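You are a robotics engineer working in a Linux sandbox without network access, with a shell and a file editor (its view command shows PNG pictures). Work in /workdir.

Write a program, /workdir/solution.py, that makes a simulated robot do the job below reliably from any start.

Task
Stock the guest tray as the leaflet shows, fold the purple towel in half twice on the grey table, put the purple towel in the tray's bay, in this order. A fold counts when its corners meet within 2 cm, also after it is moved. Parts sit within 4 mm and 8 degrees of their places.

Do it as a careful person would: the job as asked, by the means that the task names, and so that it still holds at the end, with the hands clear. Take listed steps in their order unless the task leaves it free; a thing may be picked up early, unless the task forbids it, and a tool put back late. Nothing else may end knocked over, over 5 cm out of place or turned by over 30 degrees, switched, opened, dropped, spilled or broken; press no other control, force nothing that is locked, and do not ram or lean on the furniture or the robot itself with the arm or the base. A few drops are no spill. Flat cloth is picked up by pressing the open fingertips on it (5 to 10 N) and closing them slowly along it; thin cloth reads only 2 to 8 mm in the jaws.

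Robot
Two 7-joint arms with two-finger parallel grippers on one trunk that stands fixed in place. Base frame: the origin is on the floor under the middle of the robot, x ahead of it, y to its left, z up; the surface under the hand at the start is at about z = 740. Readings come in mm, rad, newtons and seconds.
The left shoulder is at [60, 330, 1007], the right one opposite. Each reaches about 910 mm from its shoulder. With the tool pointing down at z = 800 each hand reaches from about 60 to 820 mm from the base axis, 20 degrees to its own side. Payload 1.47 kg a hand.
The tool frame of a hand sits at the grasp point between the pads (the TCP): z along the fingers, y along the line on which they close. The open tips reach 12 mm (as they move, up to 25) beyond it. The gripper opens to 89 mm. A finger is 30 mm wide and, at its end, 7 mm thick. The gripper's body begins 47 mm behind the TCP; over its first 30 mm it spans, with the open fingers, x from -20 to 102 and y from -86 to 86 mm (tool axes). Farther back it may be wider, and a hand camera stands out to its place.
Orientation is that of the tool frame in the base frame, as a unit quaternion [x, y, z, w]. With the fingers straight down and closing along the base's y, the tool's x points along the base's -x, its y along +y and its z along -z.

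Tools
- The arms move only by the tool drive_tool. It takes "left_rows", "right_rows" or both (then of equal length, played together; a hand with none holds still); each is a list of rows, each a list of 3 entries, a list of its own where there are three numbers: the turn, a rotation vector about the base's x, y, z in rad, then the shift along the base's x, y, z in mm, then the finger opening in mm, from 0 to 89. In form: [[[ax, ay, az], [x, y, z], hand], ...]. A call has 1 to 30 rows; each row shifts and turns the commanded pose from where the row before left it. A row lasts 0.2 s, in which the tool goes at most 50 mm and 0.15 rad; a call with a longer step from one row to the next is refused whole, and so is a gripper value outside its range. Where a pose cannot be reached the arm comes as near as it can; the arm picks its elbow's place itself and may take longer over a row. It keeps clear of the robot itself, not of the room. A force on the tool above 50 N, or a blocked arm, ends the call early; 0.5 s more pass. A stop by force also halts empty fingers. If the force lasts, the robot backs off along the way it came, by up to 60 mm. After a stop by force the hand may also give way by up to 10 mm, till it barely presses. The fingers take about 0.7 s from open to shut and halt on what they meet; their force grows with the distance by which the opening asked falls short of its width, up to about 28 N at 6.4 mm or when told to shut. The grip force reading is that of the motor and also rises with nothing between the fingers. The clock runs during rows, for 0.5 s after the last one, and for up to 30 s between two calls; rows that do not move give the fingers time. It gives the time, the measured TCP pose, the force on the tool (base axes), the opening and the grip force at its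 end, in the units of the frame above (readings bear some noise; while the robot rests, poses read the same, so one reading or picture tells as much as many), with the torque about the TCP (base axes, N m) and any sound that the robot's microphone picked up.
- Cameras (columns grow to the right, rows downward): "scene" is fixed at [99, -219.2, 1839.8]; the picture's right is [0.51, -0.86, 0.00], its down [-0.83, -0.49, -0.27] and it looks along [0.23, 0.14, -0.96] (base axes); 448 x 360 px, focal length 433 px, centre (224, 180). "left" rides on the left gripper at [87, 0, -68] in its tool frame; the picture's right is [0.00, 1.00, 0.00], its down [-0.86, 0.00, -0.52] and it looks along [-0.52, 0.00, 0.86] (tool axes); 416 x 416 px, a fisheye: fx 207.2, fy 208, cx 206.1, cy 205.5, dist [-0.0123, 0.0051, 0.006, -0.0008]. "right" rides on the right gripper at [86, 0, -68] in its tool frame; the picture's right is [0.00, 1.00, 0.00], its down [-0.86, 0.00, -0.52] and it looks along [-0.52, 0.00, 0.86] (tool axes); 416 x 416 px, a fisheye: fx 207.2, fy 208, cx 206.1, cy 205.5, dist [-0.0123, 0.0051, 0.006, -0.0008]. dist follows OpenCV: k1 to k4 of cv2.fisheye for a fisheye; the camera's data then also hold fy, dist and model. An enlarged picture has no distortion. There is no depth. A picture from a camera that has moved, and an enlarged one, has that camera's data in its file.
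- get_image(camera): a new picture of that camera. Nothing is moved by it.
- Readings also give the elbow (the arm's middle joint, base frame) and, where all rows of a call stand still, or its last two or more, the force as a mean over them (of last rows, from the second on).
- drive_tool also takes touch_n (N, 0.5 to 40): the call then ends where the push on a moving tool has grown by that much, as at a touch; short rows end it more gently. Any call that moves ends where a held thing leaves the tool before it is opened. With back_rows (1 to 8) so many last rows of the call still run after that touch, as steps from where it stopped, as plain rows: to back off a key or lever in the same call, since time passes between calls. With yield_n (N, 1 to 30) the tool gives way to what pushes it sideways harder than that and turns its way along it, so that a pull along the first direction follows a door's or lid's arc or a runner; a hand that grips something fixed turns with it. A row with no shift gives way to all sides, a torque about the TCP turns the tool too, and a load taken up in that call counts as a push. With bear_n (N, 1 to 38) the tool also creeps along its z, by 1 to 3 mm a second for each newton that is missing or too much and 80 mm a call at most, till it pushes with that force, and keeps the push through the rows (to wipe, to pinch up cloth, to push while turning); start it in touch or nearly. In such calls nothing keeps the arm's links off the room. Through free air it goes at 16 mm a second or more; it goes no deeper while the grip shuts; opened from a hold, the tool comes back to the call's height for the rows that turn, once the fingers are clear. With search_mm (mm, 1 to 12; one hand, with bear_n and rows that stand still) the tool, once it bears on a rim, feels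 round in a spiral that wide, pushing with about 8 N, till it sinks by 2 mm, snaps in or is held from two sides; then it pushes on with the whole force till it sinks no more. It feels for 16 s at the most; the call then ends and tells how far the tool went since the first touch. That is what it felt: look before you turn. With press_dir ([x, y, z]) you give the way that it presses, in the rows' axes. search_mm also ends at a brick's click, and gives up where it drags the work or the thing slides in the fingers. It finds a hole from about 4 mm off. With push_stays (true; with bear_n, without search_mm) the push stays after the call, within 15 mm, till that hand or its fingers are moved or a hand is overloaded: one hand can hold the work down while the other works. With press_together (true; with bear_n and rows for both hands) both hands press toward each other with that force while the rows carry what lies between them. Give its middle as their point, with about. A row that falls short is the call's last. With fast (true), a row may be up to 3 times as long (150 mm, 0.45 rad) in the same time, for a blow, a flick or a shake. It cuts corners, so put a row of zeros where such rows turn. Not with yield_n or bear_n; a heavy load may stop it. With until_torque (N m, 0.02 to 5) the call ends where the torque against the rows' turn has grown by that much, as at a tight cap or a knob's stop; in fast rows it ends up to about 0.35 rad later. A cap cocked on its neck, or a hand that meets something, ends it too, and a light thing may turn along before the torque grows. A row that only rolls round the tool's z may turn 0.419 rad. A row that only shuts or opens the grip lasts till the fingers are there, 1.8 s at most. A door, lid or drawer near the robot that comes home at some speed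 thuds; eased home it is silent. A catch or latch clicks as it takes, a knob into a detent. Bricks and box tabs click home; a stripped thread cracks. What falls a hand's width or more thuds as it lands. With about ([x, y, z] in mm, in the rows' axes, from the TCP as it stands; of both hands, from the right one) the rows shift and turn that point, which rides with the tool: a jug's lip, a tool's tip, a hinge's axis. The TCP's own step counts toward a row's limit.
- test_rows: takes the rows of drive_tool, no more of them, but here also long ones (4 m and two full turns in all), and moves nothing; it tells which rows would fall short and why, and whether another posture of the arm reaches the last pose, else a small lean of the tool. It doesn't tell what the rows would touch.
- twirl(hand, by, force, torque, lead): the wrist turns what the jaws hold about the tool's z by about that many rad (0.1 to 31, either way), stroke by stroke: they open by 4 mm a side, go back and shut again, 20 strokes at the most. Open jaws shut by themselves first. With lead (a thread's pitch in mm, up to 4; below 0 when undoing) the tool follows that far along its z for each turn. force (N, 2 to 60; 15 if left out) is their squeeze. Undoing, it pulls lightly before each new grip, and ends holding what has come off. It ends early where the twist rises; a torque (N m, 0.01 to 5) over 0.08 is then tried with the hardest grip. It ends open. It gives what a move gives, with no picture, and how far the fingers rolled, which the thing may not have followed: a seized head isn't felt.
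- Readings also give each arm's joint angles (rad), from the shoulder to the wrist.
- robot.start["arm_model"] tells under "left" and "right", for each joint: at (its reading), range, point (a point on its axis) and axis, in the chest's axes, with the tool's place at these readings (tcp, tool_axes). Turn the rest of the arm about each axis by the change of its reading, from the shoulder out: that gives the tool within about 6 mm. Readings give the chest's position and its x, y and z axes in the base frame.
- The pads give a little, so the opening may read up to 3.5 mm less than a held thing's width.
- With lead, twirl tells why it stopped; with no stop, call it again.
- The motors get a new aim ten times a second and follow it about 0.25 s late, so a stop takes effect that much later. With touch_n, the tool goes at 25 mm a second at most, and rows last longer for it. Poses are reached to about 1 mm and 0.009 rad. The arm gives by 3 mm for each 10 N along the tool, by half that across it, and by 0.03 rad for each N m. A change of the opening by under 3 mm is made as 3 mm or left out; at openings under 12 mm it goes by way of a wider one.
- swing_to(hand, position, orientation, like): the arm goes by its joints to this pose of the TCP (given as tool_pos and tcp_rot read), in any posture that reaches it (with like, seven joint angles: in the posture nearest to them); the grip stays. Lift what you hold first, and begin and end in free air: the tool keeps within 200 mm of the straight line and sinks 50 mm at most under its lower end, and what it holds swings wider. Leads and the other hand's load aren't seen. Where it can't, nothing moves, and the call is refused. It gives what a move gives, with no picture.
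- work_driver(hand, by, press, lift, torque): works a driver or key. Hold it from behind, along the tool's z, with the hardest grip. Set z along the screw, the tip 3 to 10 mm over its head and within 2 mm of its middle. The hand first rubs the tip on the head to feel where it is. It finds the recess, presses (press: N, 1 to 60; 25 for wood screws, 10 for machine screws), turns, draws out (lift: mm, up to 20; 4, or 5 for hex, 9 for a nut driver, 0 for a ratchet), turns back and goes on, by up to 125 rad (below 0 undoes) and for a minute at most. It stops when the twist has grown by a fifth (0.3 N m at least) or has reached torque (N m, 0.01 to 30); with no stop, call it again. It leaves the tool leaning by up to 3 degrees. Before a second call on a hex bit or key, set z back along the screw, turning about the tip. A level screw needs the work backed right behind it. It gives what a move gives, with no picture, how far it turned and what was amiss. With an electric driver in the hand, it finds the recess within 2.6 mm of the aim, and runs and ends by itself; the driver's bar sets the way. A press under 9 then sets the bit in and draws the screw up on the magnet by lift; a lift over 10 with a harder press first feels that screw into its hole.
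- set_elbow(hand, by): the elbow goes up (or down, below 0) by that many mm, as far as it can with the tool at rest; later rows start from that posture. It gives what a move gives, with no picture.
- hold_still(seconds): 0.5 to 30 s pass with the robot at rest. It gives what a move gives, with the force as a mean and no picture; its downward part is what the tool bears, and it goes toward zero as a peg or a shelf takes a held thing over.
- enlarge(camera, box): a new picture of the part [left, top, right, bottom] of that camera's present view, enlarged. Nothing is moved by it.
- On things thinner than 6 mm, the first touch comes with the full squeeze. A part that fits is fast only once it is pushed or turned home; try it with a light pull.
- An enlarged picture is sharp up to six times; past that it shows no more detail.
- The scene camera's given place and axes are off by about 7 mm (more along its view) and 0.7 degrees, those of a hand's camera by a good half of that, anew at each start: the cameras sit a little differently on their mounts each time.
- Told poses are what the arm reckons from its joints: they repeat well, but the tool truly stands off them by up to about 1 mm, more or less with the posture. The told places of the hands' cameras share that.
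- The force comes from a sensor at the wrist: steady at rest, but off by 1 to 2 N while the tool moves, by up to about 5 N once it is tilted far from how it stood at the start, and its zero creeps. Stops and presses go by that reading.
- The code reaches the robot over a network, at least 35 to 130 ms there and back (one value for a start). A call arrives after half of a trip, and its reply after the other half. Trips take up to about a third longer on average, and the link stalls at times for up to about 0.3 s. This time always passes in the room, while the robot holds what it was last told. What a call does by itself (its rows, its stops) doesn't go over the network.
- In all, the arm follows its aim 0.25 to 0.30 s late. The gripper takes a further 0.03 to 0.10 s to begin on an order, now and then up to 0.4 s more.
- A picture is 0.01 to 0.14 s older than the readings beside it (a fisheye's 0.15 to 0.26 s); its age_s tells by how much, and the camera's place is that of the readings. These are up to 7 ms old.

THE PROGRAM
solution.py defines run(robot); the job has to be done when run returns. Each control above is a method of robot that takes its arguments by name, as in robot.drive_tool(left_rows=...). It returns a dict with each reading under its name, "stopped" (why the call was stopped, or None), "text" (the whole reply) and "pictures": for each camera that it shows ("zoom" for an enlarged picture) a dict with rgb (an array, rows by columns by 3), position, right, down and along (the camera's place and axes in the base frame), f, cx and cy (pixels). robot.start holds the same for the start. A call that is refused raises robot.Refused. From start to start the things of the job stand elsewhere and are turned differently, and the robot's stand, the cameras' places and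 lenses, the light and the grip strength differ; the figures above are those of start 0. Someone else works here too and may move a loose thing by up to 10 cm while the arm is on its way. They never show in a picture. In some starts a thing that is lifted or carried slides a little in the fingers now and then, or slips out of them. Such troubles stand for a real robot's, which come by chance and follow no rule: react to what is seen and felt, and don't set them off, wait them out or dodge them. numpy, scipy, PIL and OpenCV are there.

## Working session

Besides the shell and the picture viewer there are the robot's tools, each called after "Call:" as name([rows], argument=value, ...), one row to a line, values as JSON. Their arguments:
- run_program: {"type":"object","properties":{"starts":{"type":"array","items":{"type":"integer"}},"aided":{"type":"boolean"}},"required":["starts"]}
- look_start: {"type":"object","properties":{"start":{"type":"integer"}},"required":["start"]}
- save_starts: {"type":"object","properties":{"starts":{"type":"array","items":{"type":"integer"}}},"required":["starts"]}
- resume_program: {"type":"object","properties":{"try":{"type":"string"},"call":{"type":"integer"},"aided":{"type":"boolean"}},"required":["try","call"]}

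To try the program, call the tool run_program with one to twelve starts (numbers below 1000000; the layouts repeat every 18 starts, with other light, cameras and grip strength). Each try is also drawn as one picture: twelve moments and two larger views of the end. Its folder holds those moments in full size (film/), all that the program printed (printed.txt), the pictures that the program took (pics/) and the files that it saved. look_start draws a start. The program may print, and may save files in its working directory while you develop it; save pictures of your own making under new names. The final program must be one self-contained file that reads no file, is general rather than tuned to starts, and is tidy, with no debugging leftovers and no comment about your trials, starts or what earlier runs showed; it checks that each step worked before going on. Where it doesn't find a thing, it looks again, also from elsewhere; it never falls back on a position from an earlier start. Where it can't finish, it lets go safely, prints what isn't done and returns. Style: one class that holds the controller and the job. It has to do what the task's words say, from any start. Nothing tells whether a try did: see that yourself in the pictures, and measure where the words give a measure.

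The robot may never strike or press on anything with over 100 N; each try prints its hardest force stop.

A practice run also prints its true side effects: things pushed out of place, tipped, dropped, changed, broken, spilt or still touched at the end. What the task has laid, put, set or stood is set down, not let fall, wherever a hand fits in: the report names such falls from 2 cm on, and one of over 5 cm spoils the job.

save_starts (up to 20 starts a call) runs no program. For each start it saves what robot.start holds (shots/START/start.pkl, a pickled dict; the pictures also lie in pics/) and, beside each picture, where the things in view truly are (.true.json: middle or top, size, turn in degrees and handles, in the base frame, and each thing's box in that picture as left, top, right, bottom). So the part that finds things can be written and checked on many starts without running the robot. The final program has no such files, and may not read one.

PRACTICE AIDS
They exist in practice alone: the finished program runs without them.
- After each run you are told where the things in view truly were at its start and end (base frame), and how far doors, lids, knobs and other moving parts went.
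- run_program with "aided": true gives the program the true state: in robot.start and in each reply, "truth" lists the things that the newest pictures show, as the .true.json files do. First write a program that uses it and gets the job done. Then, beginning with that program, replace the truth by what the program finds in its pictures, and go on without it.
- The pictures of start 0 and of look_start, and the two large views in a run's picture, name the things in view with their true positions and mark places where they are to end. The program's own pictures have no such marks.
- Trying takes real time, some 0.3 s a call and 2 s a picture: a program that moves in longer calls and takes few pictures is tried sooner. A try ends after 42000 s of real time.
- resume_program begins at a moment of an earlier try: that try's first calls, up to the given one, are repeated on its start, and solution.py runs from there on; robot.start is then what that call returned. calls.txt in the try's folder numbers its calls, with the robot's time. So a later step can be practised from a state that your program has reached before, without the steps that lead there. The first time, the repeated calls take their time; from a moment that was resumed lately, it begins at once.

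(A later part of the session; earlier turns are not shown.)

Call:
run_program(starts=[84,85,86,87,88,251,96,94,99,93,100,90], aided=true)

```text
start 84: the program ran to its end; ended at 565 s after 354 calls; force stops 0; side effects: none; picture: runs/068_start84/film.png
truly, at the start (base frame, mm): bamboo guest tray middle [409.0, -391.0, 752.0], turned -85.0 degrees; white soap dish middle [304.0, 396.0, 758.0], turned 70.0 degrees; bamboo soap rack middle [406.0, 279.0, 753.0], turned -92.0 degrees; orange guest soap middle [279.0, 142.0, 762.0], turned -169.0 degrees; blue tooth mug middle [399.0, 184.0, 790.0], turned -92.0 degrees; green guest bottle middle [279.0, 231.0, 790.0], turned -77.0 degrees; pink guest bottle middle [361.0, 118.0, 790.0], turned 56.0 degrees; yellow guest bottle middle [409.0, 436.0, 754.0], turned -5.0 degrees; purple towel middle [439.0, -49.0, 743.0], its own corners [[266.0, 75.0, 743.0], [266.0, -173.0, 743.0], [608.0, -168.0, 743.0], [612.0, 72.0, 749.0]], 100% lying open; grey table top [645.0, -70.0, 740.0], turned -90.0 degrees; tray's bay top [404.0, -337.0, 747.0], turned -85.0 degrees; toiletries board middle [357.0, 245.0, 744.0], turned -92.0 degrees; guest tray leaflet middle [710.0, -120.0, 873.0], turned -90.0 degrees
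truly, at the end (base frame, mm): bamboo guest tray middle [409.0, -391.0, 752.0], turned -85.0 degrees; white soap dish middle [331.0, -485.0, 768.0], turned -85.0 degrees; bamboo soap rack middle [332.0, -485.0, 767.0], turned 95.0 degrees; orange guest soap middle [332.0, -487.0, 785.0], turned 95.0 degrees; blue tooth mug middle [412.0, -479.0, 788.0], turned -178.0 degrees; green guest bottle middle [475.0, -438.0, 788.0], turned -154.0 degrees; pink guest bottle middle [517.0, -470.0, 788.0], turned -22.0 degrees; yellow guest bottle middle [481.0, -507.0, 788.0], turned -18.0 degrees; purple towel middle [409.0, -337.0, 762.0], its own corners [[479.0, -385.0, 750.0], [492.0, -382.0, 773.0], [487.0, -397.0, 757.0], [483.0, -396.0, 753.0]], 27% lying open; grey table top [645.0, -70.0, 740.0], turned -90.0 degrees; tray's bay top [404.0, -337.0, 747.0], turned -85.0 degrees; toiletries board middle [357.0, 245.0, 744.0], turned -92.0 degrees

start 85: the program ran to its end; ended at 590 s after 374 calls; force stops 0; side effects: none; picture: runs/068_start85/film.png
truly, at the start (base frame, mm): bamboo guest tray middle [399.0, -321.0, 752.0], turned 96.0 degrees; white soap dish middle [332.0, 475.0, 758.0], turned 3.0 degrees; bamboo soap rack middle [429.0, 415.0, 753.0], turned -178.0 degrees; orange guest soap middle [266.0, 397.0, 761.0], turned 0.0 degrees; blue tooth mug middle [406.0, 307.0, 790.0], turned -87.0 degrees; green guest bottle middle [488.0, 526.0, 754.0], turned 99.0 degrees; pink guest bottle middle [326.0, 275.0, 790.0], turned 137.0 degrees; yellow guest bottle middle [289.0, 220.0, 790.0], turned 34.0 degrees; purple towel middle [451.0, 50.0, 744.0], its own corners [[276.0, 173.0, 743.0], [279.0, -75.0, 743.0], [617.0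, -68.0, 757.0], [618.0, 173.0, 760.0]], 100% lying open; grey table top [645.0, 30.0, 740.0], turned -90.0 degrees; tray's bay top [405.0, -375.0, 747.0], turned 96.0 degrees; toiletries board middle [358.0, 364.0, 744.0], turned -87.0 degrees; guest tray leaflet middle [710.0, -20.0, 873.0], turned -90.0 degrees
truly, at the end (base frame, mm): bamboo guest tray middle [399.0, -321.0, 752.0], turned 96.0 degrees; white soap dish middle [474.0, -224.0, 768.0], turned -83.0 degrees; bamboo soap rack middle [474.0, -226.0, 767.0], turned 97.0 degrees; orange guest soap middle [474.0, -224.0, 785.0], turned -84.0 degrees; blue tooth mug middle [395.0, -233.0, 788.0], turned 174.0 degrees; green guest bottle middle [332.0, -277.0, 788.0], turned -57.0 degrees; pink guest bottle middle [289.0, -245.0, 788.0], turned 159.0 degrees; yellow guest bottle middle [324.0, -206.0, 788.0], turned -16.0 degrees; purple towel middle [411.0, -367.0, 762.0], its own corners [[484.0, -414.0, 750.0], [490.0, -417.0, 773.0], [484.0, -431.0, 758.0], [485.0, -427.0, 753.0]], 27% lying open; grey table top [645.0, 30.0, 740.0], turned -90.0 degrees; tray's bay top [405.0, -375.0, 747.0], turned 96.0 degrees; toiletries board middle [358.0, 364.0, 744.0], turned -87.0 degrees

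start 86: the program ran to its end; ended at 636 s after 409 calls; force stops 0; side effects: none; picture: runs/068_start86/film.png
truly, at the start (base frame, mm): bamboo guest tray middle [429.0, -344.0, 752.0], turned -104.0 degrees; white soap dish middle [301.0, 403.0, 758.0], turned -65.0 degrees; bamboo soap rack middle [439.0, 322.0, 750.0], turned -93.0 degrees; orange guest soap middle [351.0, 281.0, 762.0], turned 32.0 degrees; blue tooth mug middle [395.0, 200.0, 790.0], turned -90.0 degrees; green guest bottle middle [335.0, 204.0, 790.0], turned -14.0 degrees; pink guest bottle middle [381.0, 125.0, 790.0], turned -70.0 degrees; yellow guest bottle middle [482.0, 122.0, 754.0], turned 90.0 degrees; purple towel middle [438.0, -35.0, 743.0], its own corners [[271.0, 98.0, 743.0], [259.0, -150.0, 743.0], [602.0, -163.0, 743.0], [616.0, 77.0, 753.0]], 100% lying open; grey table top [645.0, -70.0, 740.0], turned -90.0 degrees; tray's bay top [442.0, -291.0, 747.0], turned -104.0 degrees; toiletries board middle [350.0, 260.0, 744.0], turned -90.0 degrees; guest tray leaflet middle [711.0, -104.0, 873.0], turned -90.0 degrees
truly, at the end (base frame, mm): bamboo guest tray middle [429.0, -344.0, 752.0], turned -104.0 degrees; white soap dish middle [324.0, -409.0, 768.0], turned 76.0 degrees; bamboo soap rack middle [323.0, -408.0, 767.0], turned 78.0 degrees; orange guest soap middle [326.0, -409.0, 785.0], turned -104.0 degrees; blue tooth mug middle [404.0, -427.0, 788.0], turned -163.0 degrees; green guest bottle middle [477.0, -408.0, 788.0], turned -79.0 degrees; pink guest bottle middle [506.0, -453.0, 788.0], turned -150.0 degrees; yellow guest bottle middle [460.0, -480.0, 788.0], turned -108.0 degrees; purple towel middle [438.0, -286.0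, 761.0], its own corners [[378.0, -221.0, 750.0], [377.0, -220.0, 773.0], [381.0, -208.0, 757.0], [377.0, -210.0, 752.0]], 27% lying open; grey table top [645.0, -70.0, 740.0], turned -90.0 degrees; tray's bay top [442.0, -291.0, 747.0], turned -104.0 degrees; toiletries board middle [350.0, 260.0, 744.0], turned -90.0 degrees

start 87: the program ran to its end; ended at 591 s after 360 calls; force stops 0; side effects: none; picture: runs/068_start87/film.png
truly, at the start (base frame, mm): bamboo guest tray middle [405.0, -239.0, 752.0], turned -104.0 degrees; white soap dish middle [342.0, 504.0, 758.0], turned -149.0 degrees; bamboo soap rack middle [441.0, 434.0, 753.0], turned -74.0 degrees; orange guest soap middle [316.0, 405.0, 762.0], turned -2.0 degrees; blue tooth mug middle [387.0, 331.0, 790.0], turned 90.0 degrees; green guest bottle middle [324.0, 317.0, 790.0], turned -95.0 degrees; pink guest bottle middle [283.0, 254.0, 790.0], turned 4.0 degrees; yellow guest bottle middle [379.0, 185.0, 754.0], turned 177.0 degrees; purple towel middle [446.0, 14.0, 746.0], its own corners [[268.0, 132.0, 743.0], [287.0, -113.0, 756.0], [614.0, -101.0, 753.0], [613.0, 140.0, 753.0]], 97% lying open; grey table top [645.0, 30.0, 740.0], turned -90.0 degrees; tray's bay top [418.0, -187.0, 747.0], turned -104.0 degrees; guest tray leaflet middle [710.0, -20.0, 873.0], turned -90.0 degrees; toiletries board middle [360.0, 378.0, 744.0], turned -92.0 degrees
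truly, at the end (base frame, mm): bamboo guest tray middle [405.0, -240.0, 752.0], turned -104.0 degrees; white soap dish middle [302.0, -304.0, 768.0], turned 76.0 degrees; bamboo soap rack middle [303.0, -305.0, 767.0], turned -103.0 degrees; orange guest soap middle [303.0, -303.0, 785.0], turned -104.0 degrees; blue tooth mug middle [381.0, -324.0, 788.0], turned -41.0 degrees; green guest bottle middle [454.0, -305.0, 788.0], turned 170.0 degrees; pink guest bottle middle [484.0, -349.0, 788.0], turned -74.0 degrees; yellow guest bottle middle [437.0, -374.0, 788.0], turned 124.0 degrees; purple towel middle [409.0, -186.0, 761.0], its own corners [[352.0, -114.0, 750.0], [350.0, -115.0, 774.0], [361.0, -102.0, 757.0], [358.0, -105.0, 753.0]], 28% lying open; grey table top [645.0, 30.0, 740.0], turned -90.0 degrees; tray's bay top [418.0, -187.0, 747.0], turned -104.0 degrees; toiletries board middle [360.0, 378.0, 744.0], turned -92.0 degrees

start 88: the program ran to its end; ended at 534 s after 388 calls; force stops 0; side effects: none; picture: runs/068_start88/film.png
truly, at the start (base frame, mm): bamboo guest tray middle [412.0, -402.0, 752.0], turned 116.0 degrees; white soap dish middle [299.0, 392.0, 758.0], turned -138.0 degrees; bamboo soap rack middle [440.0, 284.0, 753.0], turned -28.0 degrees; orange guest soap middle [304.0, 282.0, 762.0], turned -100.0 degrees; blue tooth mug middle [427.0, 402.0, 790.0], turned -121.0 degrees; green guest bottle middle [289.0, 112.0, 790.0], turned -73.0 degrees; pink guest bottle middle [342.0, 199.0, 790.0], turned 121.0 degrees; yellow guest bottle middle [395.0, 113.0, 790.0], turned -45.0 degrees; purple towel middle [443.0, -35.0, 743.0], its own corners [[274.0, 96.0, 743.0], [265.0, -152.0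, 743.0], [607.0, -162.0, 743.0], [617.0, 79.0, 758.0]], 100% lying open; grey table top [645.0, -70.0, 740.0], turned -90.0 degrees; tray's bay top [436.0, -451.0, 747.0], turned 116.0 degrees; guest tray leaflet middle [710.0, -120.0, 873.0], turned -90.0 degrees; toiletries board middle [372.0, 258.0, 744.0], turned -90.0 degrees
truly, at the end (base frame, mm): bamboo guest tray middle [412.0, -402.0, 752.0], turned 116.0 degrees; white soap dish middle [450.0, -285.0, 768.0], turned 116.0 degrees; bamboo soap rack middle [449.0, -284.0, 767.0], turned -64.0 degrees; orange guest soap middle [449.0, -286.0, 785.0], turned 115.0 degrees; blue tooth mug middle [427.0, 402.0, 790.0], turned -121.0 degrees; green guest bottle middle [245.0, 109.0, 754.0], turned -88.0 degrees; pink guest bottle middle [404.0, 136.0, 790.0], turned 126.0 degrees; yellow guest bottle middle [302.0, -318.0, 788.0], turned -87.0 degrees; purple towel middle [443.0, -35.0, 743.0], its own corners [[274.0, 96.0, 743.0], [265.0, -152.0, 743.0], [607.0, -162.0, 743.0], [617.0, 79.0, 758.0]], 100% lying open; grey table top [645.0, -70.0, 740.0], turned -90.0 degrees; tray's bay top [436.0, -451.0, 747.0], turned 116.0 degrees; toiletries board middle [372.0, 258.0, 744.0], turned -89.0 degrees
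Not done: stock the tray, fold the towel, put the towel in the bay (the pink is not in its place: it does not sit right).

start 251: the program ran to its end; ended at 658 s after 447 calls; force stops 0; side effects: none; picture: runs/068_start251/film.png
truly, at the start (base frame, mm): bamboo guest tray middle [461.0, -461.0, 752.0], turned 6.0 degrees; white soap dish middle [327.0, 403.0, 758.0], turned 161.0 degrees; bamboo soap rack middle [476.0, 386.0, 753.0], turned 23.0 degrees; orange guest soap middle [392.0, 319.0, 762.0], turned 168.0 degrees; blue tooth mug middle [471.0, 238.0, 790.0], turned -79.0 degrees; green guest bottle middle [473.0, 168.0, 790.0], turned -174.0 degrees; pink guest bottle middle [319.0, 117.0, 754.0], turned 102.0 degrees; yellow guest bottle middle [413.0, 167.0, 790.0], turned 47.0 degrees; purple towel middle [490.0, -85.0, 743.0], its own corners [[314.0, 37.0, 743.0], [319.0, -211.0, 743.0], [660.0, -202.0, 744.0], [661.0, 38.0, 748.0]], 100% lying open; grey table top [695.0, -70.0, 740.0], turned -90.0 degrees; tray's bay top [406.0, -466.0, 747.0], turned 6.0 degrees; guest tray leaflet middle [760.0, -120.0, 873.0], turned -90.0 degrees; toiletries board middle [416.0, 288.0, 744.0], turned -79.0 degrees
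truly, at the end (base frame, mm): bamboo guest tray middle [461.0, -461.0, 752.0], turned 6.0 degrees; white soap dish middle [556.0, -537.0, 768.0], turned 6.0 degrees; bamboo soap rack middle [554.0, -539.0, 767.0], turned 4.0 degrees; orange guest soap middle [557.0, -536.0, 785.0], turned 6.0 degrees; blue tooth mug middle [548.0, -458.0, 788.0], turned -133.0 degrees; green guest bottle middle [506.0, -394.0, 788.0], turned 134.0 degrees; pink guest bottle middle [539.0, -349.0, 788.0], turned 126.0 degrees; yellow guest bottle middle [576.0, -386.0, 788.0], turned -10.0 degrees; purple towel middle [409.0, -460.0, 761.0], its own corners [[460.0, -386.0, 750.0], [450.0, -378.0, 774.0], [467.0, -381.0, 760.0], [465.0, -380.0, 754.0]], 27% lying open; grey table top [695.0, -70.0, 740.0], turned -90.0 degrees; tray's bay top [406.0, -466.0, 747.0], turned 6.0 degrees; toiletries board middle [416.0, 288.0, 744.0], turned -79.0 degrees

start 96: the program ran to its end; ended at 532 s after 344 calls; force stops 0; side effects: none; picture: runs/068_start96/film.png
truly, at the start (base frame, mm): bamboo guest tray middle [457.0, -470.0, 752.0], turned -85.0 degrees; white soap dish middle [419.0, 293.0, 758.0], turned -161.0 degrees; bamboo soap rack middle [309.0, 304.0, 750.0], turned -78.0 degrees; orange guest soap middle [355.0, 185.0, 762.0], turned 0.0 degrees; blue tooth mug middle [463.0, 112.0, 790.0], turned -104.0 degrees; green guest bottle middle [346.0, 83.0, 790.0], turned -167.0 degrees; pink guest bottle middle [371.0, 11.0, 790.0], turned -77.0 degrees; yellow guest bottle middle [430.0, -54.0, 758.0], turned 0.0 degrees; purple towel middle [466.0, -153.0, 743.0], its own corners [[302.0, -15.0, 743.0], [283.0, -262.0, 743.0], [625.0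, -286.0, 743.0], [649.0, -46.0, 744.0]], 100% lying open; grey table top [695.0, -170.0, 740.0], turned -90.0 degrees; tray's bay top [453.0, -415.0, 747.0], turned -85.0 degrees; toiletries board middle [400.0, 160.0, 744.0], turned -90.0 degrees; guest tray leaflet middle [760.0, -220.0, 873.0], turned -90.0 degrees
truly, at the end (base frame, mm): bamboo guest tray middle [457.0, -470.0, 752.0], turned -85.0 degrees; white soap dish middle [379.0, -563.0, 768.0], turned 95.0 degrees; bamboo soap rack middle [380.0, -562.0, 767.0], turned 94.0 degrees; orange guest soap middle [379.0, -564.0, 785.0], turned -85.0 degrees; blue tooth mug middle [459.0, -558.0, 788.0], turned -178.0 degrees; green guest bottle middle [524.0, -517.0, 788.0], turned 117.0 degrees; pink guest bottle middle [566.0, -549.0, 788.0], turned -140.0 degrees; yellow guest bottle middle [530.0, -587.0, 788.0], turned -73.0 degrees; purple towel middle [454.0, -412.0, 762.0], its own corners [[524.0, -456.0, 750.0], [530.0, -468.0, 772.0], [535.0, -471.0, 754.0], [529.0, -470.0, 751.0]], 26% lying open; grey table top [695.0, -170.0, 740.0], turned -90.0 degrees; tray's bay top [453.0, -415.0, 747.0], turned -85.0 degrees; toiletries board middle [400.0, 160.0, 744.0], turned -90.0 degrees

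start 94: the program ran to its end; ended at 669 s after 414 calls; force stops 0; side effects: none; picture: runs/068_start94/film.png
truly, at the start (base frame, mm): bamboo guest tray middle [454.0, -364.0, 752.0], turned -94.0 degrees; white soap dish middle [285.0, 385.0, 758.0], turned 141.0 degrees; bamboo soap rack middle [441.0, 402.0, 753.0], turned 159.0 degrees; orange guest soap middle [314.0, 290.0, 762.0], turned 82.0 degrees; blue tooth mug middle [434.0, 211.0, 790.0], turned -103.0 degrees; green guest bottle middle [271.0, 225.0, 790.0], turned 128.0 degrees; pink guest bottle middle [351.0, 210.0, 763.0], turned -14.0 degrees; yellow guest bottle middle [439.0, 99.0, 786.0], turned 3.0 degrees; purple towel middle [409.0, 6.0, 744.0], its own corners [[270.0, 164.0, 753.0], [216.0, -76.0, 743.0], [547.0, -149.0, 743.0], [596.0, 85.0, 744.0]], 99% lying open; grey table top [645.0, -70.0, 740.0], turned -90.0 degrees; tray's bay top [458.0, -309.0, 747.0], turned -94.0 degrees; toiletries board middle [353.0, 278.0, 744.0], turned -91.0 degrees; guest tray leaflet middle [710.0, -120.0, 873.0], turned -90.0 degrees
truly, at the end (base frame, mm): bamboo guest tray middle [454.0, -364.0, 752.0], turned -94.0 degrees; white soap dish middle [362.0, -445.0, 768.0], turned -95.0 degrees; bamboo soap rack middle [363.0, -443.0, 767.0], turned -94.0 degrees; orange guest soap middle [362.0, -445.0, 785.0], turned -94.0 degrees; blue tooth mug middle [443.0, -450.0, 788.0], turned -178.0 degrees; green guest bottle middle [513.0, -420.0, 788.0], turned 41.0 degrees; pink guest bottle middle [549.0, -457.0, 788.0], turned -90.0 degrees; yellow guest bottle middle [506.0, -492.0, 788.0], turned -64.0 degrees; purple towel middle [450.0, -306.0, 761.0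], its own corners [[384.0, -247.0, 750.0], [381.0, -246.0, 774.0], [384.0, -235.0, 758.0], [382.0, -236.0, 752.0]], 27% lying open; grey table top [645.0, -70.0, 740.0], turned -90.0 degrees; tray's bay top [458.0, -309.0, 747.0], turned -94.0 degrees; toiletries board middle [353.0, 278.0, 744.0], turned -91.0 degrees

start 99: the program ran to its end; ended at 127 s after 90 calls; force stops 0; side effects: none; picture: runs/068_start99/film.png
truly, at the start (base frame, mm): bamboo guest tray middle [474.0, -427.0, 752.0], turned -167.0 degrees; white soap dish middle [362.0, 419.0, 756.0], turned -152.0 degrees; bamboo soap rack middle [448.0, 295.0, 753.0], turned -90.0 degrees; orange guest soap middle [324.0, 279.0, 762.0], turned -144.0 degrees; blue tooth mug middle [445.0, 200.0, 790.0], turned -90.0 degrees; green guest bottle middle [412.0, 34.0, 758.0], turned -178.0 degrees; pink guest bottle middle [526.0, 362.0, 754.0], turned -90.0 degrees; yellow guest bottle middle [460.0, 116.0, 795.0], turned 76.0 degrees; purple towel middle [474.0, 0.0, 744.0], its own corners [[321.0, 145.0, 753.0], [286.0, -99.0, 743.0], [625.0, -142.0, 743.0], [659.0, 97.0, 744.0]], 100% lying open; grey table top [695.0, -70.0, 740.0], turned -90.0 degrees; tray's bay top [527.0, -415.0, 747.0], turned -167.0 degrees; toiletries board middle [400.0, 260.0, 744.0], turned -90.0 degrees
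truly, at the end (base frame, mm): bamboo guest tray middle [474.0, -427.0, 752.0], turned -167.0 degrees; white soap dish middle [362.0, 419.0, 756.0], turned -152.0 degrees; bamboo soap rack middle [448.0, 295.0, 753.0], turned -90.0 degrees; orange guest soap middle [324.0, 279.0, 762.0], turned -144.0 degrees; blue tooth mug middle [445.0, 200.0, 790.0], turned -90.0 degrees; green guest bottle middle [412.0, 34.0, 758.0], turned -178.0 degrees; pink guest bottle middle [526.0, 362.0, 754.0], turned -90.0 degrees; yellow guest bottle middle [460.0, 116.0, 795.0], turned 76.0 degrees; purple towel middle [474.0, 0.0, 744.0], its own corners [[321.0, 145.0, 753.0], [286.0, -99.0, 743.0], [625.0, -142.0, 743.0], [659.0, 97.0, 744.0]], 100% lying open; grey table top [695.0, -70.0, 740.0], turned -90.0 degrees; tray's bay top [527.0, -415.0, 747.0], turned -167.0 degrees; toiletries board middle [400.0, 260.0, 744.0], turned -90.0 degrees
Not done: look over the table, stock the tray, fold the towel, put the towel in the bay (the pink is not to be seen).

start 93: the program ran to its end; ended at 603 s after 387 calls; force stops 0; side effects: none; picture: runs/068_start93/film.png
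truly, at the start (base frame, mm): bamboo guest tray middle [410.0, -400.0, 752.0], turned 61.0 degrees; white soap dish middle [412.0, 488.0, 758.0], turned 86.0 degrees; bamboo soap rack middle [403.0, 376.0, 753.0], turned -84.0 degrees; orange guest soap middle [320.0, 336.0, 762.0], turned 154.0 degrees; blue tooth mug middle [410.0, 281.0, 790.0], turned -84.0 degrees; green guest bottle middle [295.0, 434.0, 790.0], turned 158.0 degrees; pink guest bottle middle [343.0, 239.0, 790.0], turned 56.0 degrees; yellow guest bottle middle [440.0, 211.0, 790.0], turned -11.0 degrees; purple towel middle [443.0, 58.0, 744.0], its own corners [[267.0, 177.0, 751.0], [273.0, -70.0, 743.0], [614.0, -57.0, 752.0], [612.0, 184.0, 750.0]], 100% lying open; grey table top [645.0, 30.0, 740.0], turned -90.0 degrees; tray's bay top [383.0, -447.0, 747.0], turned 61.0 degrees; guest tray leaflet middle [710.0, -20.0, 873.0], turned -90.0 degrees; toiletries board middle [359.0, 336.0, 744.0], turned -84.0 degrees
truly, at the end (base frame, mm): bamboo guest tray middle [410.0, -400.0, 752.0], turned 61.0 degrees; white soap dish middle [527.0, -365.0, 768.0], turned 61.0 degrees; bamboo soap rack middle [526.0, -365.0, 767.0], turned -118.0 degrees; orange guest soap middle [527.0, -365.0, 785.0], turned 61.0 degrees; blue tooth mug middle [457.0, -325.0, 788.0], turned -89.0 degrees; green guest bottle middle [380.0, -324.0, 788.0], turned 44.0 degrees; pink guest bottle middle [363.0, -274.0, 788.0], turned -4.0 degrees; yellow guest bottle middle [416.0, -261.0, 788.0], turned -56.0 degrees; purple towel middle [381.0, -440.0, 761.0], its own corners [[341.0, -363.0, 750.0], [336.0, -360.0, 773.0], [345.0, -351.0, 759.0], [345.0, -353.0, 754.0]], 27% lying open; grey table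 top [645.0, 30.0, 740.0], turned -90.0 degrees; tray's bay top [383.0, -447.0, 747.0], turned 61.0 degrees; toiletries board middle [358.0, 336.0, 744.0], turned -84.0 degrees

start 100: the program ran to its end; ended at 578 s after 355 calls; force stops 0; side effects: none; picture: runs/068_start100/film.png
truly, at the start (base frame, mm): bamboo guest tray middle [417.0, -436.0, 752.0], turned 75.0 degrees; white soap dish middle [344.0, 412.0, 758.0], turned -80.0 degrees; bamboo soap rack middle [437.0, 260.0, 750.0], turned -82.0 degrees; orange guest soap middle [324.0, 309.0, 762.0], turned -34.0 degrees; blue tooth mug middle [384.0, 145.0, 790.0], turned -79.0 degrees; green guest bottle middle [327.0, 207.0, 790.0], turned 3.0 degrees; pink guest bottle middle [409.0, 363.0, 790.0], turned -83.0 degrees; yellow guest bottle middle [288.0, 143.0, 790.0], turned 59.0 degrees; purple towel middle [436.0, -33.0, 744.0], its own corners [[269.0, 100.0, 743.0], [257.0, -147.0, 743.0], [598.0, -162.0, 749.0], [613.0, 79.0, 756.0]], 100% lying open; grey table top [645.0, -70.0, 740.0], turned -90.0 degrees; tray's bay top [402.0, -489.0, 747.0], turned 75.0 degrees; toiletries board middle [350.0, 260.0, 744.0], turned -90.0 degrees; guest tray leaflet middle [695.0, -173.0, 873.0], turned -90.0 degrees
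truly, at the end (base frame, mm): bamboo guest tray middle [417.0, -436.0, 752.0], turned 75.0 degrees; white soap dish middle [522.0, -373.0, 768.0], turned -105.0 degrees; bamboo soap rack middle [522.0, -375.0, 767.0], turned -104.0 degrees; orange guest soap middle [520.0, -374.0, 785.0], turned -106.0 degrees; blue tooth mug middle [445.0, -354.0, 788.0], turned -144.0 degrees; green guest bottle middle [370.0, -369.0, 788.0], turned -109.0 degrees; pink guest bottle middle [341.0, -325.0, 788.0], turned -85.0 degrees; yellow guest bottle middle [389.0, -301.0, 788.0], turned -1.0 degrees; purple towel middle [396.0, -483.0, 760.0], its own corners [[339.0, -414.0, 750.0], [335.0, -416.0, 775.0], [339.0, -403.0, 759.0], [336.0, -405.0, 753.0]], 28% lying open; grey table top [645.0, -70.0, 740.0], turned -90.0 degrees; tray's bay top [402.0, -489.0, 747.0], turned 75.0 degrees; toiletries board middle [350.0, 260.0, 744.0], turned -90.0 degrees

start 90: the program ran to its end; ended at 569 s after 366 calls; force stops 0; side effects: none; picture: runs/068_start90/film.png
truly, at the start (base frame, mm): bamboo guest tray middle [435.0, -358.0, 752.0], turned 82.0 degrees; white soap dish middle [318.0, 406.0, 758.0], turned -135.0 degrees; bamboo soap rack middle [438.0, 376.0, 753.0], turned -111.0 degrees; orange guest soap middle [297.0, 317.0, 762.0], turned -6.0 degrees; blue tooth mug middle [398.0, 227.0, 790.0], turned -92.0 degrees; green guest bottle middle [308.0, 241.0, 790.0], turned -2.0 degrees; pink guest bottle middle [328.0, 195.0, 790.0], turned 175.0 degrees; yellow guest bottle middle [390.0, 157.0, 790.0], turned -3.0 degrees; purple towel middle [426.0, 19.0, 743.0], its own corners [[256.0, 148.0, 754.0], [248.0, -98.0, 743.0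], [592.0, -106.0, 743.0], [603.0, 135.0, 744.0]], 100% lying open; grey table top [645.0, -20.0, 740.0], turned -90.0 degrees; tray's bay top [428.0, -412.0, 747.0], turned 82.0 degrees; guest tray leaflet middle [712.0, -112.0, 873.0], turned -90.0 degrees; toiletries board middle [356.0, 289.0, 744.0], turned -92.0 degrees
truly, at the end (base frame, mm): bamboo guest tray middle [435.0, -358.0, 752.0], turned 82.0 degrees; white soap dish middle [531.0, -281.0, 768.0], turned 82.0 degrees; bamboo soap rack middle [531.0, -283.0, 767.0], turned -99.0 degrees; orange guest soap middle [532.0, -283.0, 785.0], turned -97.0 degrees; blue tooth mug middle [452.0, -271.0, 788.0], turned -148.0 degrees; green guest bottle middle [380.0, -297.0, 788.0], turned -58.0 degrees; pink guest bottle middle [346.0, -257.0, 788.0], turned 128.0 degrees; yellow guest bottle middle [390.0, -228.0, 788.0], turned -45.0 degrees; purple towel middle [422.0, -411.0, 761.0], its own corners [[361.0, -345.0, 750.0], [356.0, -345.0, 775.0], [362.0, -333.0, 758.0], [364.0, -335.0, 752.0]], 27% lying open; grey table top [645.0, -20.0, 740.0], turned -90.0 degrees; tray's bay top [427.0, -412.0, 747.0], turned 82.0 degrees; toiletries board middle [356.0, 289.0, 744.0], turned -92.0 degrees
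```

```bash
cd /workdir; python3 dev/fin.py 068; grep -H -E "TROUBLE" runs/068_start*/out.txt | cut -c1-170; cat runs/068_start99/out.txt | cut -c1-200 | head -30 | grep -v swing; grep -n "stock pink" runs/068_start88/out.txt
```

```text
068_84   [ 3.  6. -5. 15.] [1. 7. 1. 9. 4. 1.] S9 [ -3.  11.  -7.  13. -13.  -2.] S16.4 
068_85   [ 5.  9. -7. 13.] [ 3.  7.  6. 13. 11.  2.] S14 [ 0. 13.  2. 17. -6.  3.] S17.1 
068_86   [ 5.  4. -5. 13.] [ 2.  5.  9. 13. 14.  0.] S16 [-4. 11. -1. 14. -2.  1.] S14.0 
068_87   [ 5.  4. -1. 10.] [ 3.  4.  9. 11.  4. -2.] S14 [ 3. 10.  5. 14. -2. -2.] S17.5 
068_90   [ 2.  6. -7. 12.] [ 0.  6.  1. 12.  4.  0.] S12 [ 1. 10. -1. 12. -5. -1.] S13.6 
068_93   [ 6.  7. -5. 14.] [ 4.  7.  7. 12.  9.  1.] S14 [-2. 10. -3. 12. -6.  0.] S12.4 
068_94   [ 7.  6. -2. 15.] [ 5.  6. 10.  9. 11. -2.] S13 [-3. 10. -1. 12. -3.  0.] S12.2 
068_96   [  4.   9. -12.  19.] [ 2.  9.  1. 13. 14.  8.] S16 [ -4.  14. -10.  16.  -5.  12.] S18.9 
068_100  [ 1.  3. -5. 11.] [-1.  3.  3.  9.  6. -5.] S14 [-5.  8. -3. 11. -4. -3.] S14.0 
068_251  [ 3.  3. -4. 11.] [ 0.  2.  3.  6.  4. -8.] S14 [-5.  6. -4.  8. -9. -9.] S17.7 
half [ 4.1  5.7 -5.3 13.3] [1.8 2.1 2.9 2.5]
post [ 1.9  5.6  5.  10.7  8.1 -0.5] [1.8 2.  3.4 2.2 4.  4.1]
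final [-2.2 10.3 -2.3 12.9 -5.5 -0.1] [2.6 2.1 4.  2.4 3.2 5. ]
final spread mean 15.4 sd 2.3 max 18.9  post 13.8
runs/068_start100/out.txt:  !! TROUBLE RuntimeError('the soap is not between the fingers')
runs/068_start251/out.txt:  !! TROUBLE RuntimeError('stopped in row 3 (left hand): the held thing left the tool; the commanded pose is now the measured one')
runs/068_start251/out.txt:  !! TROUBLE RuntimeError('stopped in row 1 (right hand): the held thing left the tool; the commanded pose is now the measured one')
runs/068_start251/out.txt:  !! TROUBLE RuntimeError('stopped in row 1 (right hand): the arm was blocked; the commanded pose is now the measured one')
runs/068_start86/out.txt:  !! TROUBLE RuntimeError('stopped in row 19 (right hand): the held thing left the tool; the commanded pose is now the measured one')
runs/068_start88/out.txt:  !! TROUBLE RuntimeError('stopped in row 9 (right hand): the held thing left the tool; the commanded pose is now the measured one')
runs/068_start88/out.txt:  !! TROUBLE RuntimeError('the pink is not in its place: it does not sit right')
runs/068_start93/out.txt:  !! TROUBLE RuntimeError('stopped in row 4 (right hand): the held thing left the tool; the commanded pose is now the measured one')
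runs/068_start94/out.txt:  !! TROUBLE Refused('it found no way there; nothing moved')
runs/068_start99/out.txt:  !! TROUBLE RuntimeError('the pink is not to be seen')
CFG {}
prepare  [t0 c0 cpu0]
    pic0 walls [500. 572. 740.] yaw 0 r0.00 
    pic12 walls [500. 564. 740.] yaw 0 r0.00 
    pic12 tray [ 474.8 -428.2  740. ] yaw -168 r0.55 err [ 0.8 -1.2] tilt 0/0 yaw -0.5
    pic12 leaflet [ 664. -120.  740.] yaw 0 r0.00 err [0.5 0. ]
    pic12 yellow [460.8 115.6 795.2] yaw 2 r0.63 err [ 0.8 -0.4  0.2] tilt 1/1 yaw 0.0
    pic12 pink [ 417.5 -531.7  805.5] yaw 2 r0.02 err [-108.5 -893.7   51.5] tilt 0/90 yaw 0.0
 search pink left [t51 c39 cpu4]
  !! TROUBLE RuntimeError('the pink is not to be seen')
let_go left [t116 c84 cpu6]
let_go right [t122 c88 cpu6]
END t127 calls 90 pics 28 cpu 6 left bulges 479 455
155:stock pink [t271 c178 cpu22]
```

```bash
cd /workdir && awk '/stock pink/{f=1} f' runs/068_start88/out.txt | grep -v -E "swing|servo" | cut -c1-170 | head -120
```

```text
stock pink [t271 c178 cpu22]
   plan pink left [405. 135. 790.] cost 4.0 w28/16 lean/swivel [0.  0.4 0.  0.4]
 pick  [t275 c180 cpu23]
    pic43 pink [342.3 197.8 790. ] yaw -9 r0.67 err [ 0.3 -1.2  0. ] tilt 0/0 yaw 0.0
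     touch False [ 1.   0.1 -0.1] [ 2.  2. -4.] F [0.2, 0.2, 0.0]
    grip 18 -> 28.2 25N [343.2 197.9 818.1] F [0.3, 0.1, 0.0]
 put False [t286 c188 cpu23]
    pic44 pink [402.7 134.5 807.3] yaw -15 r0.68 err [-0.3 -0.5 -0.7] tilt 2/0 yaw 0.0
    hold change [-1.9  0.9  2.7] [-0.2  1.7 -0. ]
      stop: stopped in row 11 (left hand): the force on the tool changed by as muc
     touch True [0.7 0.3 5.9] [-0.2  2.6  0. ] F [0.0, 0.3, 0.5]
    grip 36 -> 35.5 0N [407.6 135.8 820.8] F [0.6, 0.5, -0.1]
    grip 89 -> 89.0 0N [409.  136.  880.7] F [0.2, 0.2, -0.4]
    pic45 pink [406.6 134.9 792. ] yaw -17 r0.70 err [ 1.6 -1.1  2. ] tilt 0/0 yaw 0.0
    misfit [518.5   4.1   0.4] False
   plan pink left [495. 120. 781.] cost 4.0 w28/16 lean/swivel [0.  0.5 0.  0.5]
 pick  [t299 c200 cpu24]
    pic46 pink [405.3 135.  790. ] yaw -24 r0.66 err [ 0.3 -1.   0. ] tilt 0/0 yaw 0.0
     touch False [ 0.1 -0.  -0.4] [-0.  0. -6.] F [0.4, 0.5, 0.0]
    grip 18 -> 27.5 24N [405.3 134.9 817.7] F [0.4, 0.4, -0.1]
 put False [t308 c206 cpu24]
    pic47 pink [493.9 118.8 799.7] yaw -15 r0.69 err [-0.1 -0.2 -0.3] tilt 2/0 yaw 0.0
    hold change [-0.6  0.9  0.1] [0.1 1.7 0.1]
      stop: stopped in row 11 (left hand): the force on the tool changed by as muc
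     touch True [0.7 0.2 6.1] [-3.9 -0.   0.1] F [0.2, 0.1, 0.2]
    grip 36 -> 35.5 0N [496.9 120.9 808.9] F [0.1, 0.3, -0.2]
    grip 89 -> 89.0 0N [497.4 120.9 869.3] F [0.3, 0.4, 0.2]
    pic48 pink [496.5 120.3 782.8] yaw -21 r0.69 err [ 2.5 -0.7  1.8] tilt 0/0 yaw 0.0
    misfit [533.7   5.1   0.4] False
   plan pink left [405. 135. 790.] cost 4.0 w28/16 lean/swivel [0.  0.4 0.  0.4]
 pick  [t321 c218 cpu26]
    pic49 pink [495.4 120.2 781. ] yaw -24 r0.66 err [ 1.4 -0.8  0. ] tilt 0/0 yaw 0.0
     touch False [0.  0.  0.3] [ 2.  2. -0.] F [0.3, -0.1, -0.4]
    grip 18 -> 27.5 25N [495.5 120.4 809.6] F [0.5, 0.3, 0.1]
 put False [t331 c224 cpu26]
    pic50 pink [403.6 133.7 789.3] yaw -30 r0.66 err [-0.4 -0.3 -0.7] tilt 2/1 yaw 0.0
    hold change [-2.2  0.9 22.3] [-0.6  1.6  0.2]
      stop: stopped in row 11 (left hand): the force on the tool changed by as muc
     touch True [ 0.4 -0.7  5.4] [-1.  -1.8 -0. ] F [0.3, 0.3, 0.4]
    grip 36 -> 35.5 0N [409.  134.1 839.7] F [0.4, 0.3, -0.3]
    grip 89 -> 89.0 0N [409.3 134.2 899.4] F [0.5, 0.1, -0.3]
    pic51 pink [404.8 123.2 791.7] yaw -18 r0.34 err [ 1.8 -0.8  1.7] tilt 1/0 yaw 0.0
    misfit [506.7   3.7   0.7] False
   plan pink left [495. 120. 781.] cost 4.0 w28/16 lean/swivel [0.  0.5 0.  0.5]
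 pick  [t345 c237 cpu27]
    pic52 pink [404.  122.9 790. ] yaw -30 r0.64 err [ 1.  -1.1  0. ] tilt 0/0 yaw 0.0
     touch False [-0.   0.3  0.1] [-0.  4.  2.] F [0.4, 0.2, -0.7]
    grip 18 -> 28.2 25N [404.  123.2 818.3] F [0.3, 0.1, -0.5]
 put False [t354 c243 cpu27]
    pic53 pink [493.8 118.7 800. ] yaw -15 r0.68 err [-0.2 -0.3  0. ] tilt 2/0 yaw 0.0
    hold change [-1.1  0.8  0.4] [0.2 1.6 0.3]
      stop: stopped in row 11 (left hand): the force on the tool changed by as muc
     touch True [ 0.2 -0.1  5.8] [-0.4 -4.6  0. ] F [0.4, 0.0, 0.2]
    grip 36 -> 35.5 0N [496.1 121.1 809.3] F [0.7, 0.0, -0.2]
    grip 89 -> 89.0 0N [496.5 121.9 869.2] F [0.4, 0.1, -0.2]
    pic54 pink [496.5 119.4 783. ] yaw -20 r0.68 err [ 1.5 -0.6  2. ] tilt 0/0 yaw 0.0
    misfit [532.9   5.    0.4] False
   plan pink left [405. 135. 790.] cost 4.0 w28/16 lean/swivel [0.  0.4 0.  0.3]
 pick  [t367 c255 cpu28]
    pic55 pink [495.5 119.5 781. ] yaw -28 r0.64 err [ 0.5 -0.5  0. ] tilt 0/0 yaw 0.0
     touch False [-0.4 -0.4 -0.7] [6. 0. 2.] F [0.4, 0.3, -0.1]
    grip 18 -> 27.5 24N [495.  119.  808.5] F [0.3, 0.1, 0.0]
 put False [t377 c261 cpu28]
    pic56 pink [404.8 134.  793.2] yaw -31 r0.64 err [-0.2 -1.  -0.8] tilt 2/1 yaw 0.0
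    hold change [-0.8  1.1 16.7] [-0.8  1.5  0.5]
      stop: stopped in row 11 (left hand): the force on the tool changed by as muc
     touch True [ 0.5 -0.4  5.8] [-2.1  3.8  2.1] F [0.0, -0.2, 0.0]
    grip 36 -> 36.5 0N [407.5 134.8 834.6] F [0.1, 0.1, -0.3]
    grip 89 -> 88.3 0N [408.6 135.  894.9] F [0.1, 0.2, -0.5]
    pic57 pink [406.4 134.3 792. ] yaw -34 r0.70 err [ 1.4 -0.7  2. ] tilt 0/0 yaw 0.0
    misfit [517.9   4.    0.3] False
   plan pink left [495. 120. 781.] cost 4.0 w28/16 lean/swivel [0.  0.5 0.  0.5]
 pick  [t390 c273 cpu29]
    pic58 pink [405.3 134.1 790. ] yaw -26 r0.65 err [ 0.3 -0.9  0. ] tilt 0/0 yaw 0.0
     touch False [ 0.5  0.8 -0.2] [ 2. -8. -4.] F [0.2, 0.1, -0.2]
    grip 18 -> 28.2 24N [405.8 134.8 817.9] F [0.3, 0.0, 0.0]
 put False [t399 c279 cpu29]
    pic59 pink [493.6 119.9 801. ] yaw -30 r0.67 err [-0.4 -1.1 -0. ] tilt 1/0 yaw 0.0
    hold change [-1.6  1.   0.1] [-0.   1.3  0.2]
      stop: stopped in row 12 (left hand): the force on the tool changed by as muc
     touch True [-0.3 -0.2  5.9] [ 2.8 -7.8 -2. ] F [0.1, 0.0, 0.2]
    grip 36 -> 35.5 0N [496.8 120.9 809.1] F [0.0, 0.0, -0.2]
    grip 89 -> 89.0 0N [496.8 121.  869.3] F [-0.2, -0.1, -0.6]
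    pic60 pink [496.  120.2 782.6] yaw -34 r0.66 err [ 2.  -0.8  1.6] tilt 0/0 yaw 0.0
    misfit [533.5   5.4   0.3] False
   plan pink left [405. 135. 790.] cost 4.0 w28/16 lean/swivel [0.  0.4 0.  0.3]
 pick  [t413 c292 cpu31]
    pic61 pink [495.  120.3 781. ] yaw -40 r0.64 err [ 1.  -0.7  0. ] tilt 0/0 yaw 0.0
     touch False [-0.  -0.6  0.1] [2. 2. 2.] F [0.2, -0.1, -0.2]
    grip 18 -> 28.2 24N [495.  119.6 809.4] F [0.3, 0.0, 0.0]
 put False [t422 c298 cpu31]
    pic62 pink [403.8 134.4 810.2] yaw -30 r0.69 err [-0.2 -0.6 -0.8] tilt 2/1 yaw 0.0
    hold change [-1.1  0.7  0.6] [0.8 1.8 0.1]
      stop: stopped in row 9 (left hand): the force on the tool changed by as much
     touch True [ 0.5 -0.2  5.9] [-1.9  3.6 -2. ] F [0.2, 0.2, 0.1]
    grip 36 -> 35.5 0N [407.4 136.  818.5] F [0.0, -0.2, -0.3]
    grip 89 -> 89.0 0N [408.  136.4 878.9] F [-0.1, 0.0, -0.3]
    pic63 pink [406.6 134.5 791.9] yaw -33 r0.71 err [ 1.6 -0.5  1.9] tilt 0/0 yaw 0.0
    misfit [518.1   3.9   0.5] False
   plan pink left [495. 120. 781.] cost 4.0 w28/16 lean/swivel [0.  0.5 0.  0.5]
 pick  [t435 c310 cpu32]
    pic64 pink [404.8 134.4 790. ] yaw -41 r0.65 err [-0.2 -0.6  0. ] tilt 0/0 yaw 0.0
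     touch False [ 0.2 -0.3 -0.5] [ 2.  4. -2.] F [-0.2, -0.3, -0.2]
    grip 18 -> 27.5 25N [405.  134.1 817.6] F [-0.6, 0.0, -0.2]
 put False [t444 c316 cpu32]
    pic65 pink [493.2 118.2 801.4] yaw -30 r0.68 err [-0.8 -0.8 -0.6] tilt 2/0 yaw 0.0
    hold change [-1.1  1.1 -0.3] [0.1 1.9 0.2]
      stop: stopped in row 11 (left hand): the force on the tool changed by as muc
     touch True [0.5 0.2 6.2] [-1.2  5.6  0. ] F [0.0, 0.2, 0.3]
    grip 36 -> 35.5 0N [497.4 121.5 809. ] F [-0.1, 0.0, 0.0]
    grip 89 -> 89.0 0N [498.4 122.4 867.4] F [-0.3, 0.5, -0.4]
    pic66 pink [496.6 120.1 782.8] yaw -33 r0.67 err [ 1.6 -0.9  1.8] tilt 0/0 yaw 0.0
    misfit [533.6   5.2   0.4] False
   plan pink left [405. 135. 790.] cost 4.0 w28/16 lean/swivel [0.  0.4 0.  0.6]
 pick  [t459 c328 cpu33]
    pic67 pink [495.3 120.  781. ] yaw -41 r0.64 err [ 0.3 -1.   0. ] tilt 0/0 yaw 0.0
     touch False [-0.1 -0.7 -0.2] [-6.  0. -4.] F [-0.1, 0.5, -0.3]
    grip 18 -> 27.5 24N [495.1 119.3 808.9] F [-0.5, 0.5, -0.1]
 put False [t468 c334 cpu33]
    pic68 pink [404.9 133.9 809.7] yaw -30 r0.68 err [-0.1 -1.1 -0.3] tilt 2/1 yaw 0.0
```

```bash
cd /workdir && sed -n 1,156p runs/068_start88/out.txt | grep -v -E "swing|servo|touch|grip|stop:" | cut -c1-170 | head -100; grep -c "test:" runs/068_start88/out.txt
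```

```text
CFG {}
prepare  [t0 c0 cpu0]
    pic0 walls [500. 564. 740.] yaw 0 r0.00 
    pic12 walls [500. 564. 740.] yaw 0 r0.00 
    pic12 tray [ 412.2 -402.1  740. ] yaw 116 r0.55 err [ 0.2 -0.1] tilt 0/0 yaw 0.3
    pic12 leaflet [ 620. -120.  740.] yaw -4 r0.00 err [6.5 0. ]
    pic12 yellow [396.6 112.3 791. ] yaw -2 r0.77 err [ 1.6 -0.7  1. ] tilt 0/0 yaw 0.0
    pic12 pink [342.5 197.8 790.8] yaw -6 r0.69 err [ 0.5 -1.2  0.8] tilt 0/0 yaw 0.0
    pic12 green [290.6 111.  791.3] yaw 18 r0.78 err [ 1.6 -1.   1.3] tilt 0/0 yaw 0.0
    pic12 mug [428.3 400.6 790.4] yaw -9 r0.65 err [ 1.3 -1.4  0.4] tilt 1/0 yaw 0.0
    pic12 soap [303.8 280.  761.8] yaw 80 r0.62 err [-0.2 -2.  -0.2] tilt 2/0 yaw -0.1
    pic12 dish [300.2 389.8 756.3] yaw 41 r0.58 err [ 1.2 -2.2 -1.7] tilt 3/0 yaw -0.8
    pic12 rack [440.2 282.7 755.7] yaw 152 r0.57 err [ 0.2 -1.3  2.7] tilt 1/0 yaw 0.1
    pic12 board [372.5 257.1 740. ] yaw 91 r0.65 err [ 0.5 -0.9] tilt 0/0 yaw 0.7
    pic12 towel [445.4 -35.3 740. ] yaw -2 r0.96 size [351.5 247.9] err [[6, -1], [2, 1], [3, 0], [7, -2]]
    pic12 dish [299.8 390.7 758. ] yaw 42 r0.58 err [ 0.8 -1.3  0. ] tilt 0/0 yaw -0.2
    pic12 rack [440.6 283.1 753.5] yaw 152 r0.59 err [ 0.6 -0.9  0.5] tilt 0/0 yaw 0.1
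    pic12 soap [304.4 280.6 762. ] yaw 80 r0.66 err [ 0.4 -1.4 -0. ] tilt 0/0 yaw 0.3
    pic12 yellow [396.3 112.5 790. ] yaw -6 r0.83 err [ 1.3 -0.5  0. ] tilt 0/0 yaw 0.0
    pic12 pink [342.2 198.2 790. ] yaw -10 r0.75 err [ 0.2 -0.8  0. ] tilt 0/0 yaw 0.0
    pic12 green [290.  111.6 790. ] yaw 22 r0.81 err [ 1.  -0.4  0. ] tilt 0/0 yaw 0.0
    pic12 mug [427.7 401.1 790. ] yaw -12 r0.68 err [ 0.7 -0.9  0. ] tilt 0/0 yaw 0.0
    pic12 tray [ 412. -402.  740.] yaw 116 r0.55 err [ 0. -0.] tilt 0/0 yaw 0.4
    pic12 board [372.5 257.1 740. ] yaw 91 r0.65 err [ 0.5 -0.9] tilt 0/0 yaw 0.7
   cam left [ 3.1  3.4 -5.6] [2.2 2.4 3.4]
   cam right [-1.8 -4.5  6.5] [ 0.7 -3.1 -0.3]
stock dish [t53 c39 cpu13]
   plan dish left [405. -15. 753.] cost 5.1 w56/16 lean/swivel [0.  0.5 0.  0.5]
 pick  [t71 c41 cpu14]
    pic13 dish [300.  390.4 758. ] yaw 42 r0.75 err [ 1.  -1.6  0. ] tilt 0/0 yaw -0.3
 put False [t82 c49 cpu14]
    pic14 dish [405.  -15.9 769.2] yaw -15 r0.73 err [-0.  -0.9  0.2] tilt 4/4 yaw 0.2
    hold change [0.5 1.4 3.6] [ 0.1  4.5 -0.2]
    pic15 dish [406.1 -14.2 754.3] yaw -16 r0.79 err [ 1.1 -1.2  0.3] tilt 0/0 yaw 0.4
    misfit [274.8  13.7  48. ] False
   plan dish right direct cost 0.1 w56/16 lean/swivel [ 0.  -1.   0.  -1.2]
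 pick  [t101 c64 cpu15]
    pic16 dish [405.3 -13.6 754.2] yaw -15 r0.77 err [ 0.3 -0.6  0.2] tilt 0/0 yaw 0.6
 put True [t114 c70 cpu15]
    pic17 dish [ 449.4 -286.5  782.8] yaw -63 r0.62 err [-0.6 -0.5 -0.2] tilt 1/0 yaw 0.6
    pic18 tray [ 411.3 -402.4  740. ] yaw 116 r0.72 err [-0.7 -0.4] tilt 0/0 yaw 0.2
    hold change [0.9 0.6 4.9] [ 0.4  1.1 -0.1]
    pic20 tray [ 411.6 -402.7  740. ] yaw 116 r0.72 err [-0.4 -0.7] tilt 0/0 yaw 0.2
    pic20 dish [ 450.  -285.4  768.4] yaw -64 r0.77 err [ 0.  -0.4  0.4] tilt 1/0 yaw 0.1
    misfit [1.  0.4 0.6] True
stock rack [t127 c82 cpu16]
   plan rack left [510.  135.  744.5] cost 4.0 w44/16 lean/swivel [ 0.  -0.4  0.  -0.4]
 pick  [t132 c84 cpu17]
    pic21 rack [440.2 283.1 753.5] yaw 152 r0.69 err [ 0.2 -0.9  0.5] tilt 0/0 yaw 0.2
 put False [t143 c92 cpu17]
    pic22 rack [509.5 134.7 764.5] yaw 135 r0.71 err [ 0.5 -1.3  0.5] tilt 1/1 yaw 0.2
    hold change [-0.3  0.6 -0.6] [-0.3 -0.4 -0.1]
    pic23 rack [510.3 134.8 744.8] yaw 135 r0.78 err [ 0.3 -0.2  0.8] tilt 0/0 yaw -0.4
    misfit [425.5  21.7  18.5] False
   plan rack right direct cost 0.6 w44/16 lean/swivel [ 0.  -1.6  0.  -1.2]
 pick  [t162 c107 cpu18]
    pic24 rack [509.3 135.  744.5] yaw 135 r0.69 err [-0.7 -0.   0.5] tilt 0/0 yaw -0.2
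 put True [t175 c113 cpu18]
    pic25 rack [ 450.3 -288.7  800. ] yaw 117 r0.60 err [ 1.3 -1.7  2. ] tilt 2/1 yaw 0.8
    pic26 tray [ 411.4 -402.7  740. ] yaw 116 r0.71 err [-0.6 -0.7] tilt 0/0 yaw 0.2
    hold change [ 2.5 -0.  -1.8] [ 0.   1.3 -0.4]
    pic28 tray [ 411.9 -402.7  740. ] yaw 116 r0.72 err [-0.1 -0.7] tilt 0/0 yaw 0.2
    pic28 rack [ 448.4 -284.2  766.5] yaw 116 r0.74 err [-0.6 -0.2 -0.5] tilt 0/0 yaw 0.2
    misfit [2.8 0.1 0.5] True
stock soap [t187 c124 cpu19]
   plan soap right direct cost 3.4 w40/16 lean/swivel [ 0.2  0.2  0.2 -1.3]
 pick  [t187 c125 cpu19]
    pic29 soap [303.7 281.6 762. ] yaw 81 r0.71 err [-0.3 -0.4 -0. ] tilt 0/0 yaw 0.6
 put True [t200 c131 cpu19]
  !! TROUBLE RuntimeError('stopped in row 9 (right hand): the held thing left the tool; the commanded pose is now the measured one')
 let_go right [t203 c133 cpu19]
 search soap right [t204 c134 cpu19]
    pic32 soap [344.2  73.3 757. ] yaw 136 r0.71 err [-0.8 -0.7 -3. ] tilt 0/176 yaw 0.6
   plan soap right direct cost 9.2 w40/16 lean/swivel [ 0.4 -1.8  0.4 -1.3]
 pick  [t215 c141 cpu20]
    pic33 soap [343.7  73.6 757.9] yaw 135 r0.78 err [-1.3 -0.4 -2.1] tilt 4/176 yaw 0.1
 put True [t229 c147 cpu20]
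    pic34 soap [ 449.  -288.1  804.3] yaw 117 r0.62 err [-1.  -0.1 -0.7] tilt 1/179 yaw -0.5
    pic35 tray [ 411.1 -402.5  740. ] yaw 116 r0.72 err [-0.9 -0.5] tilt 0/0 yaw 0.1
    hold change [0.5 0.4 0.3] [ 0.2 -0.9 -0.1]
    pic37 tray [ 411.5 -402.5  740. ] yaw 116 r0.71 err [-0.5 -0.5] tilt 0/0 yaw 0.1
    pic37 soap [ 448.6 -285.8  783.4] yaw 115 r0.75 err [-0.4  0.2 -1.6] tilt 1/180 yaw 0.5
    misfit [1.3 1.6 1.1] True
stock yellow [t243 c159 cpu21]
   plan yellow right direct cost 2.4 w28/16 lean/swivel [ 0.  -0.1  0.  -0. ]
 pick  [t243 c160 cpu22]
    pic38 yellow [395.7 113.3 790. ] yaw -8 r0.70 err [0.7 0.3 0. ] tilt 0/0 yaw 0.0
 put True [t255 c166 cpu22]
    pic39 yellow [ 300.7 -319.4  818.1] yaw -49 r0.67 err [-0.3 -0.4 -0.9] tilt 2/1 yaw 0.0
    pic40 tray [ 413.3 -401.8  740. ] yaw 116 r0.75 err [1.3 0.2] tilt 0/0 yaw 0.4
    hold change [-0.6  0.8  1.7] [ 0.7  2.  -0.1]
    pic42 tray [ 412.2 -401.8  740. ] yaw 116 r0.81 err [0.2 0.2] tilt 0/0 yaw 0.3
    pic42 yellow [ 302.3 -318.5  786.9] yaw -51 r0.57 err [ 0.3 -0.5 -1.1] tilt 3/0 yaw 0.0
    misfit [0.3 1.1 3.4] True
stock pink [t271 c178 cpu22]
   plan pink left [405. 135. 790.] cost 4.0 w28/16 lean/swivel [0.  0.4 0.  0.4]
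0
```

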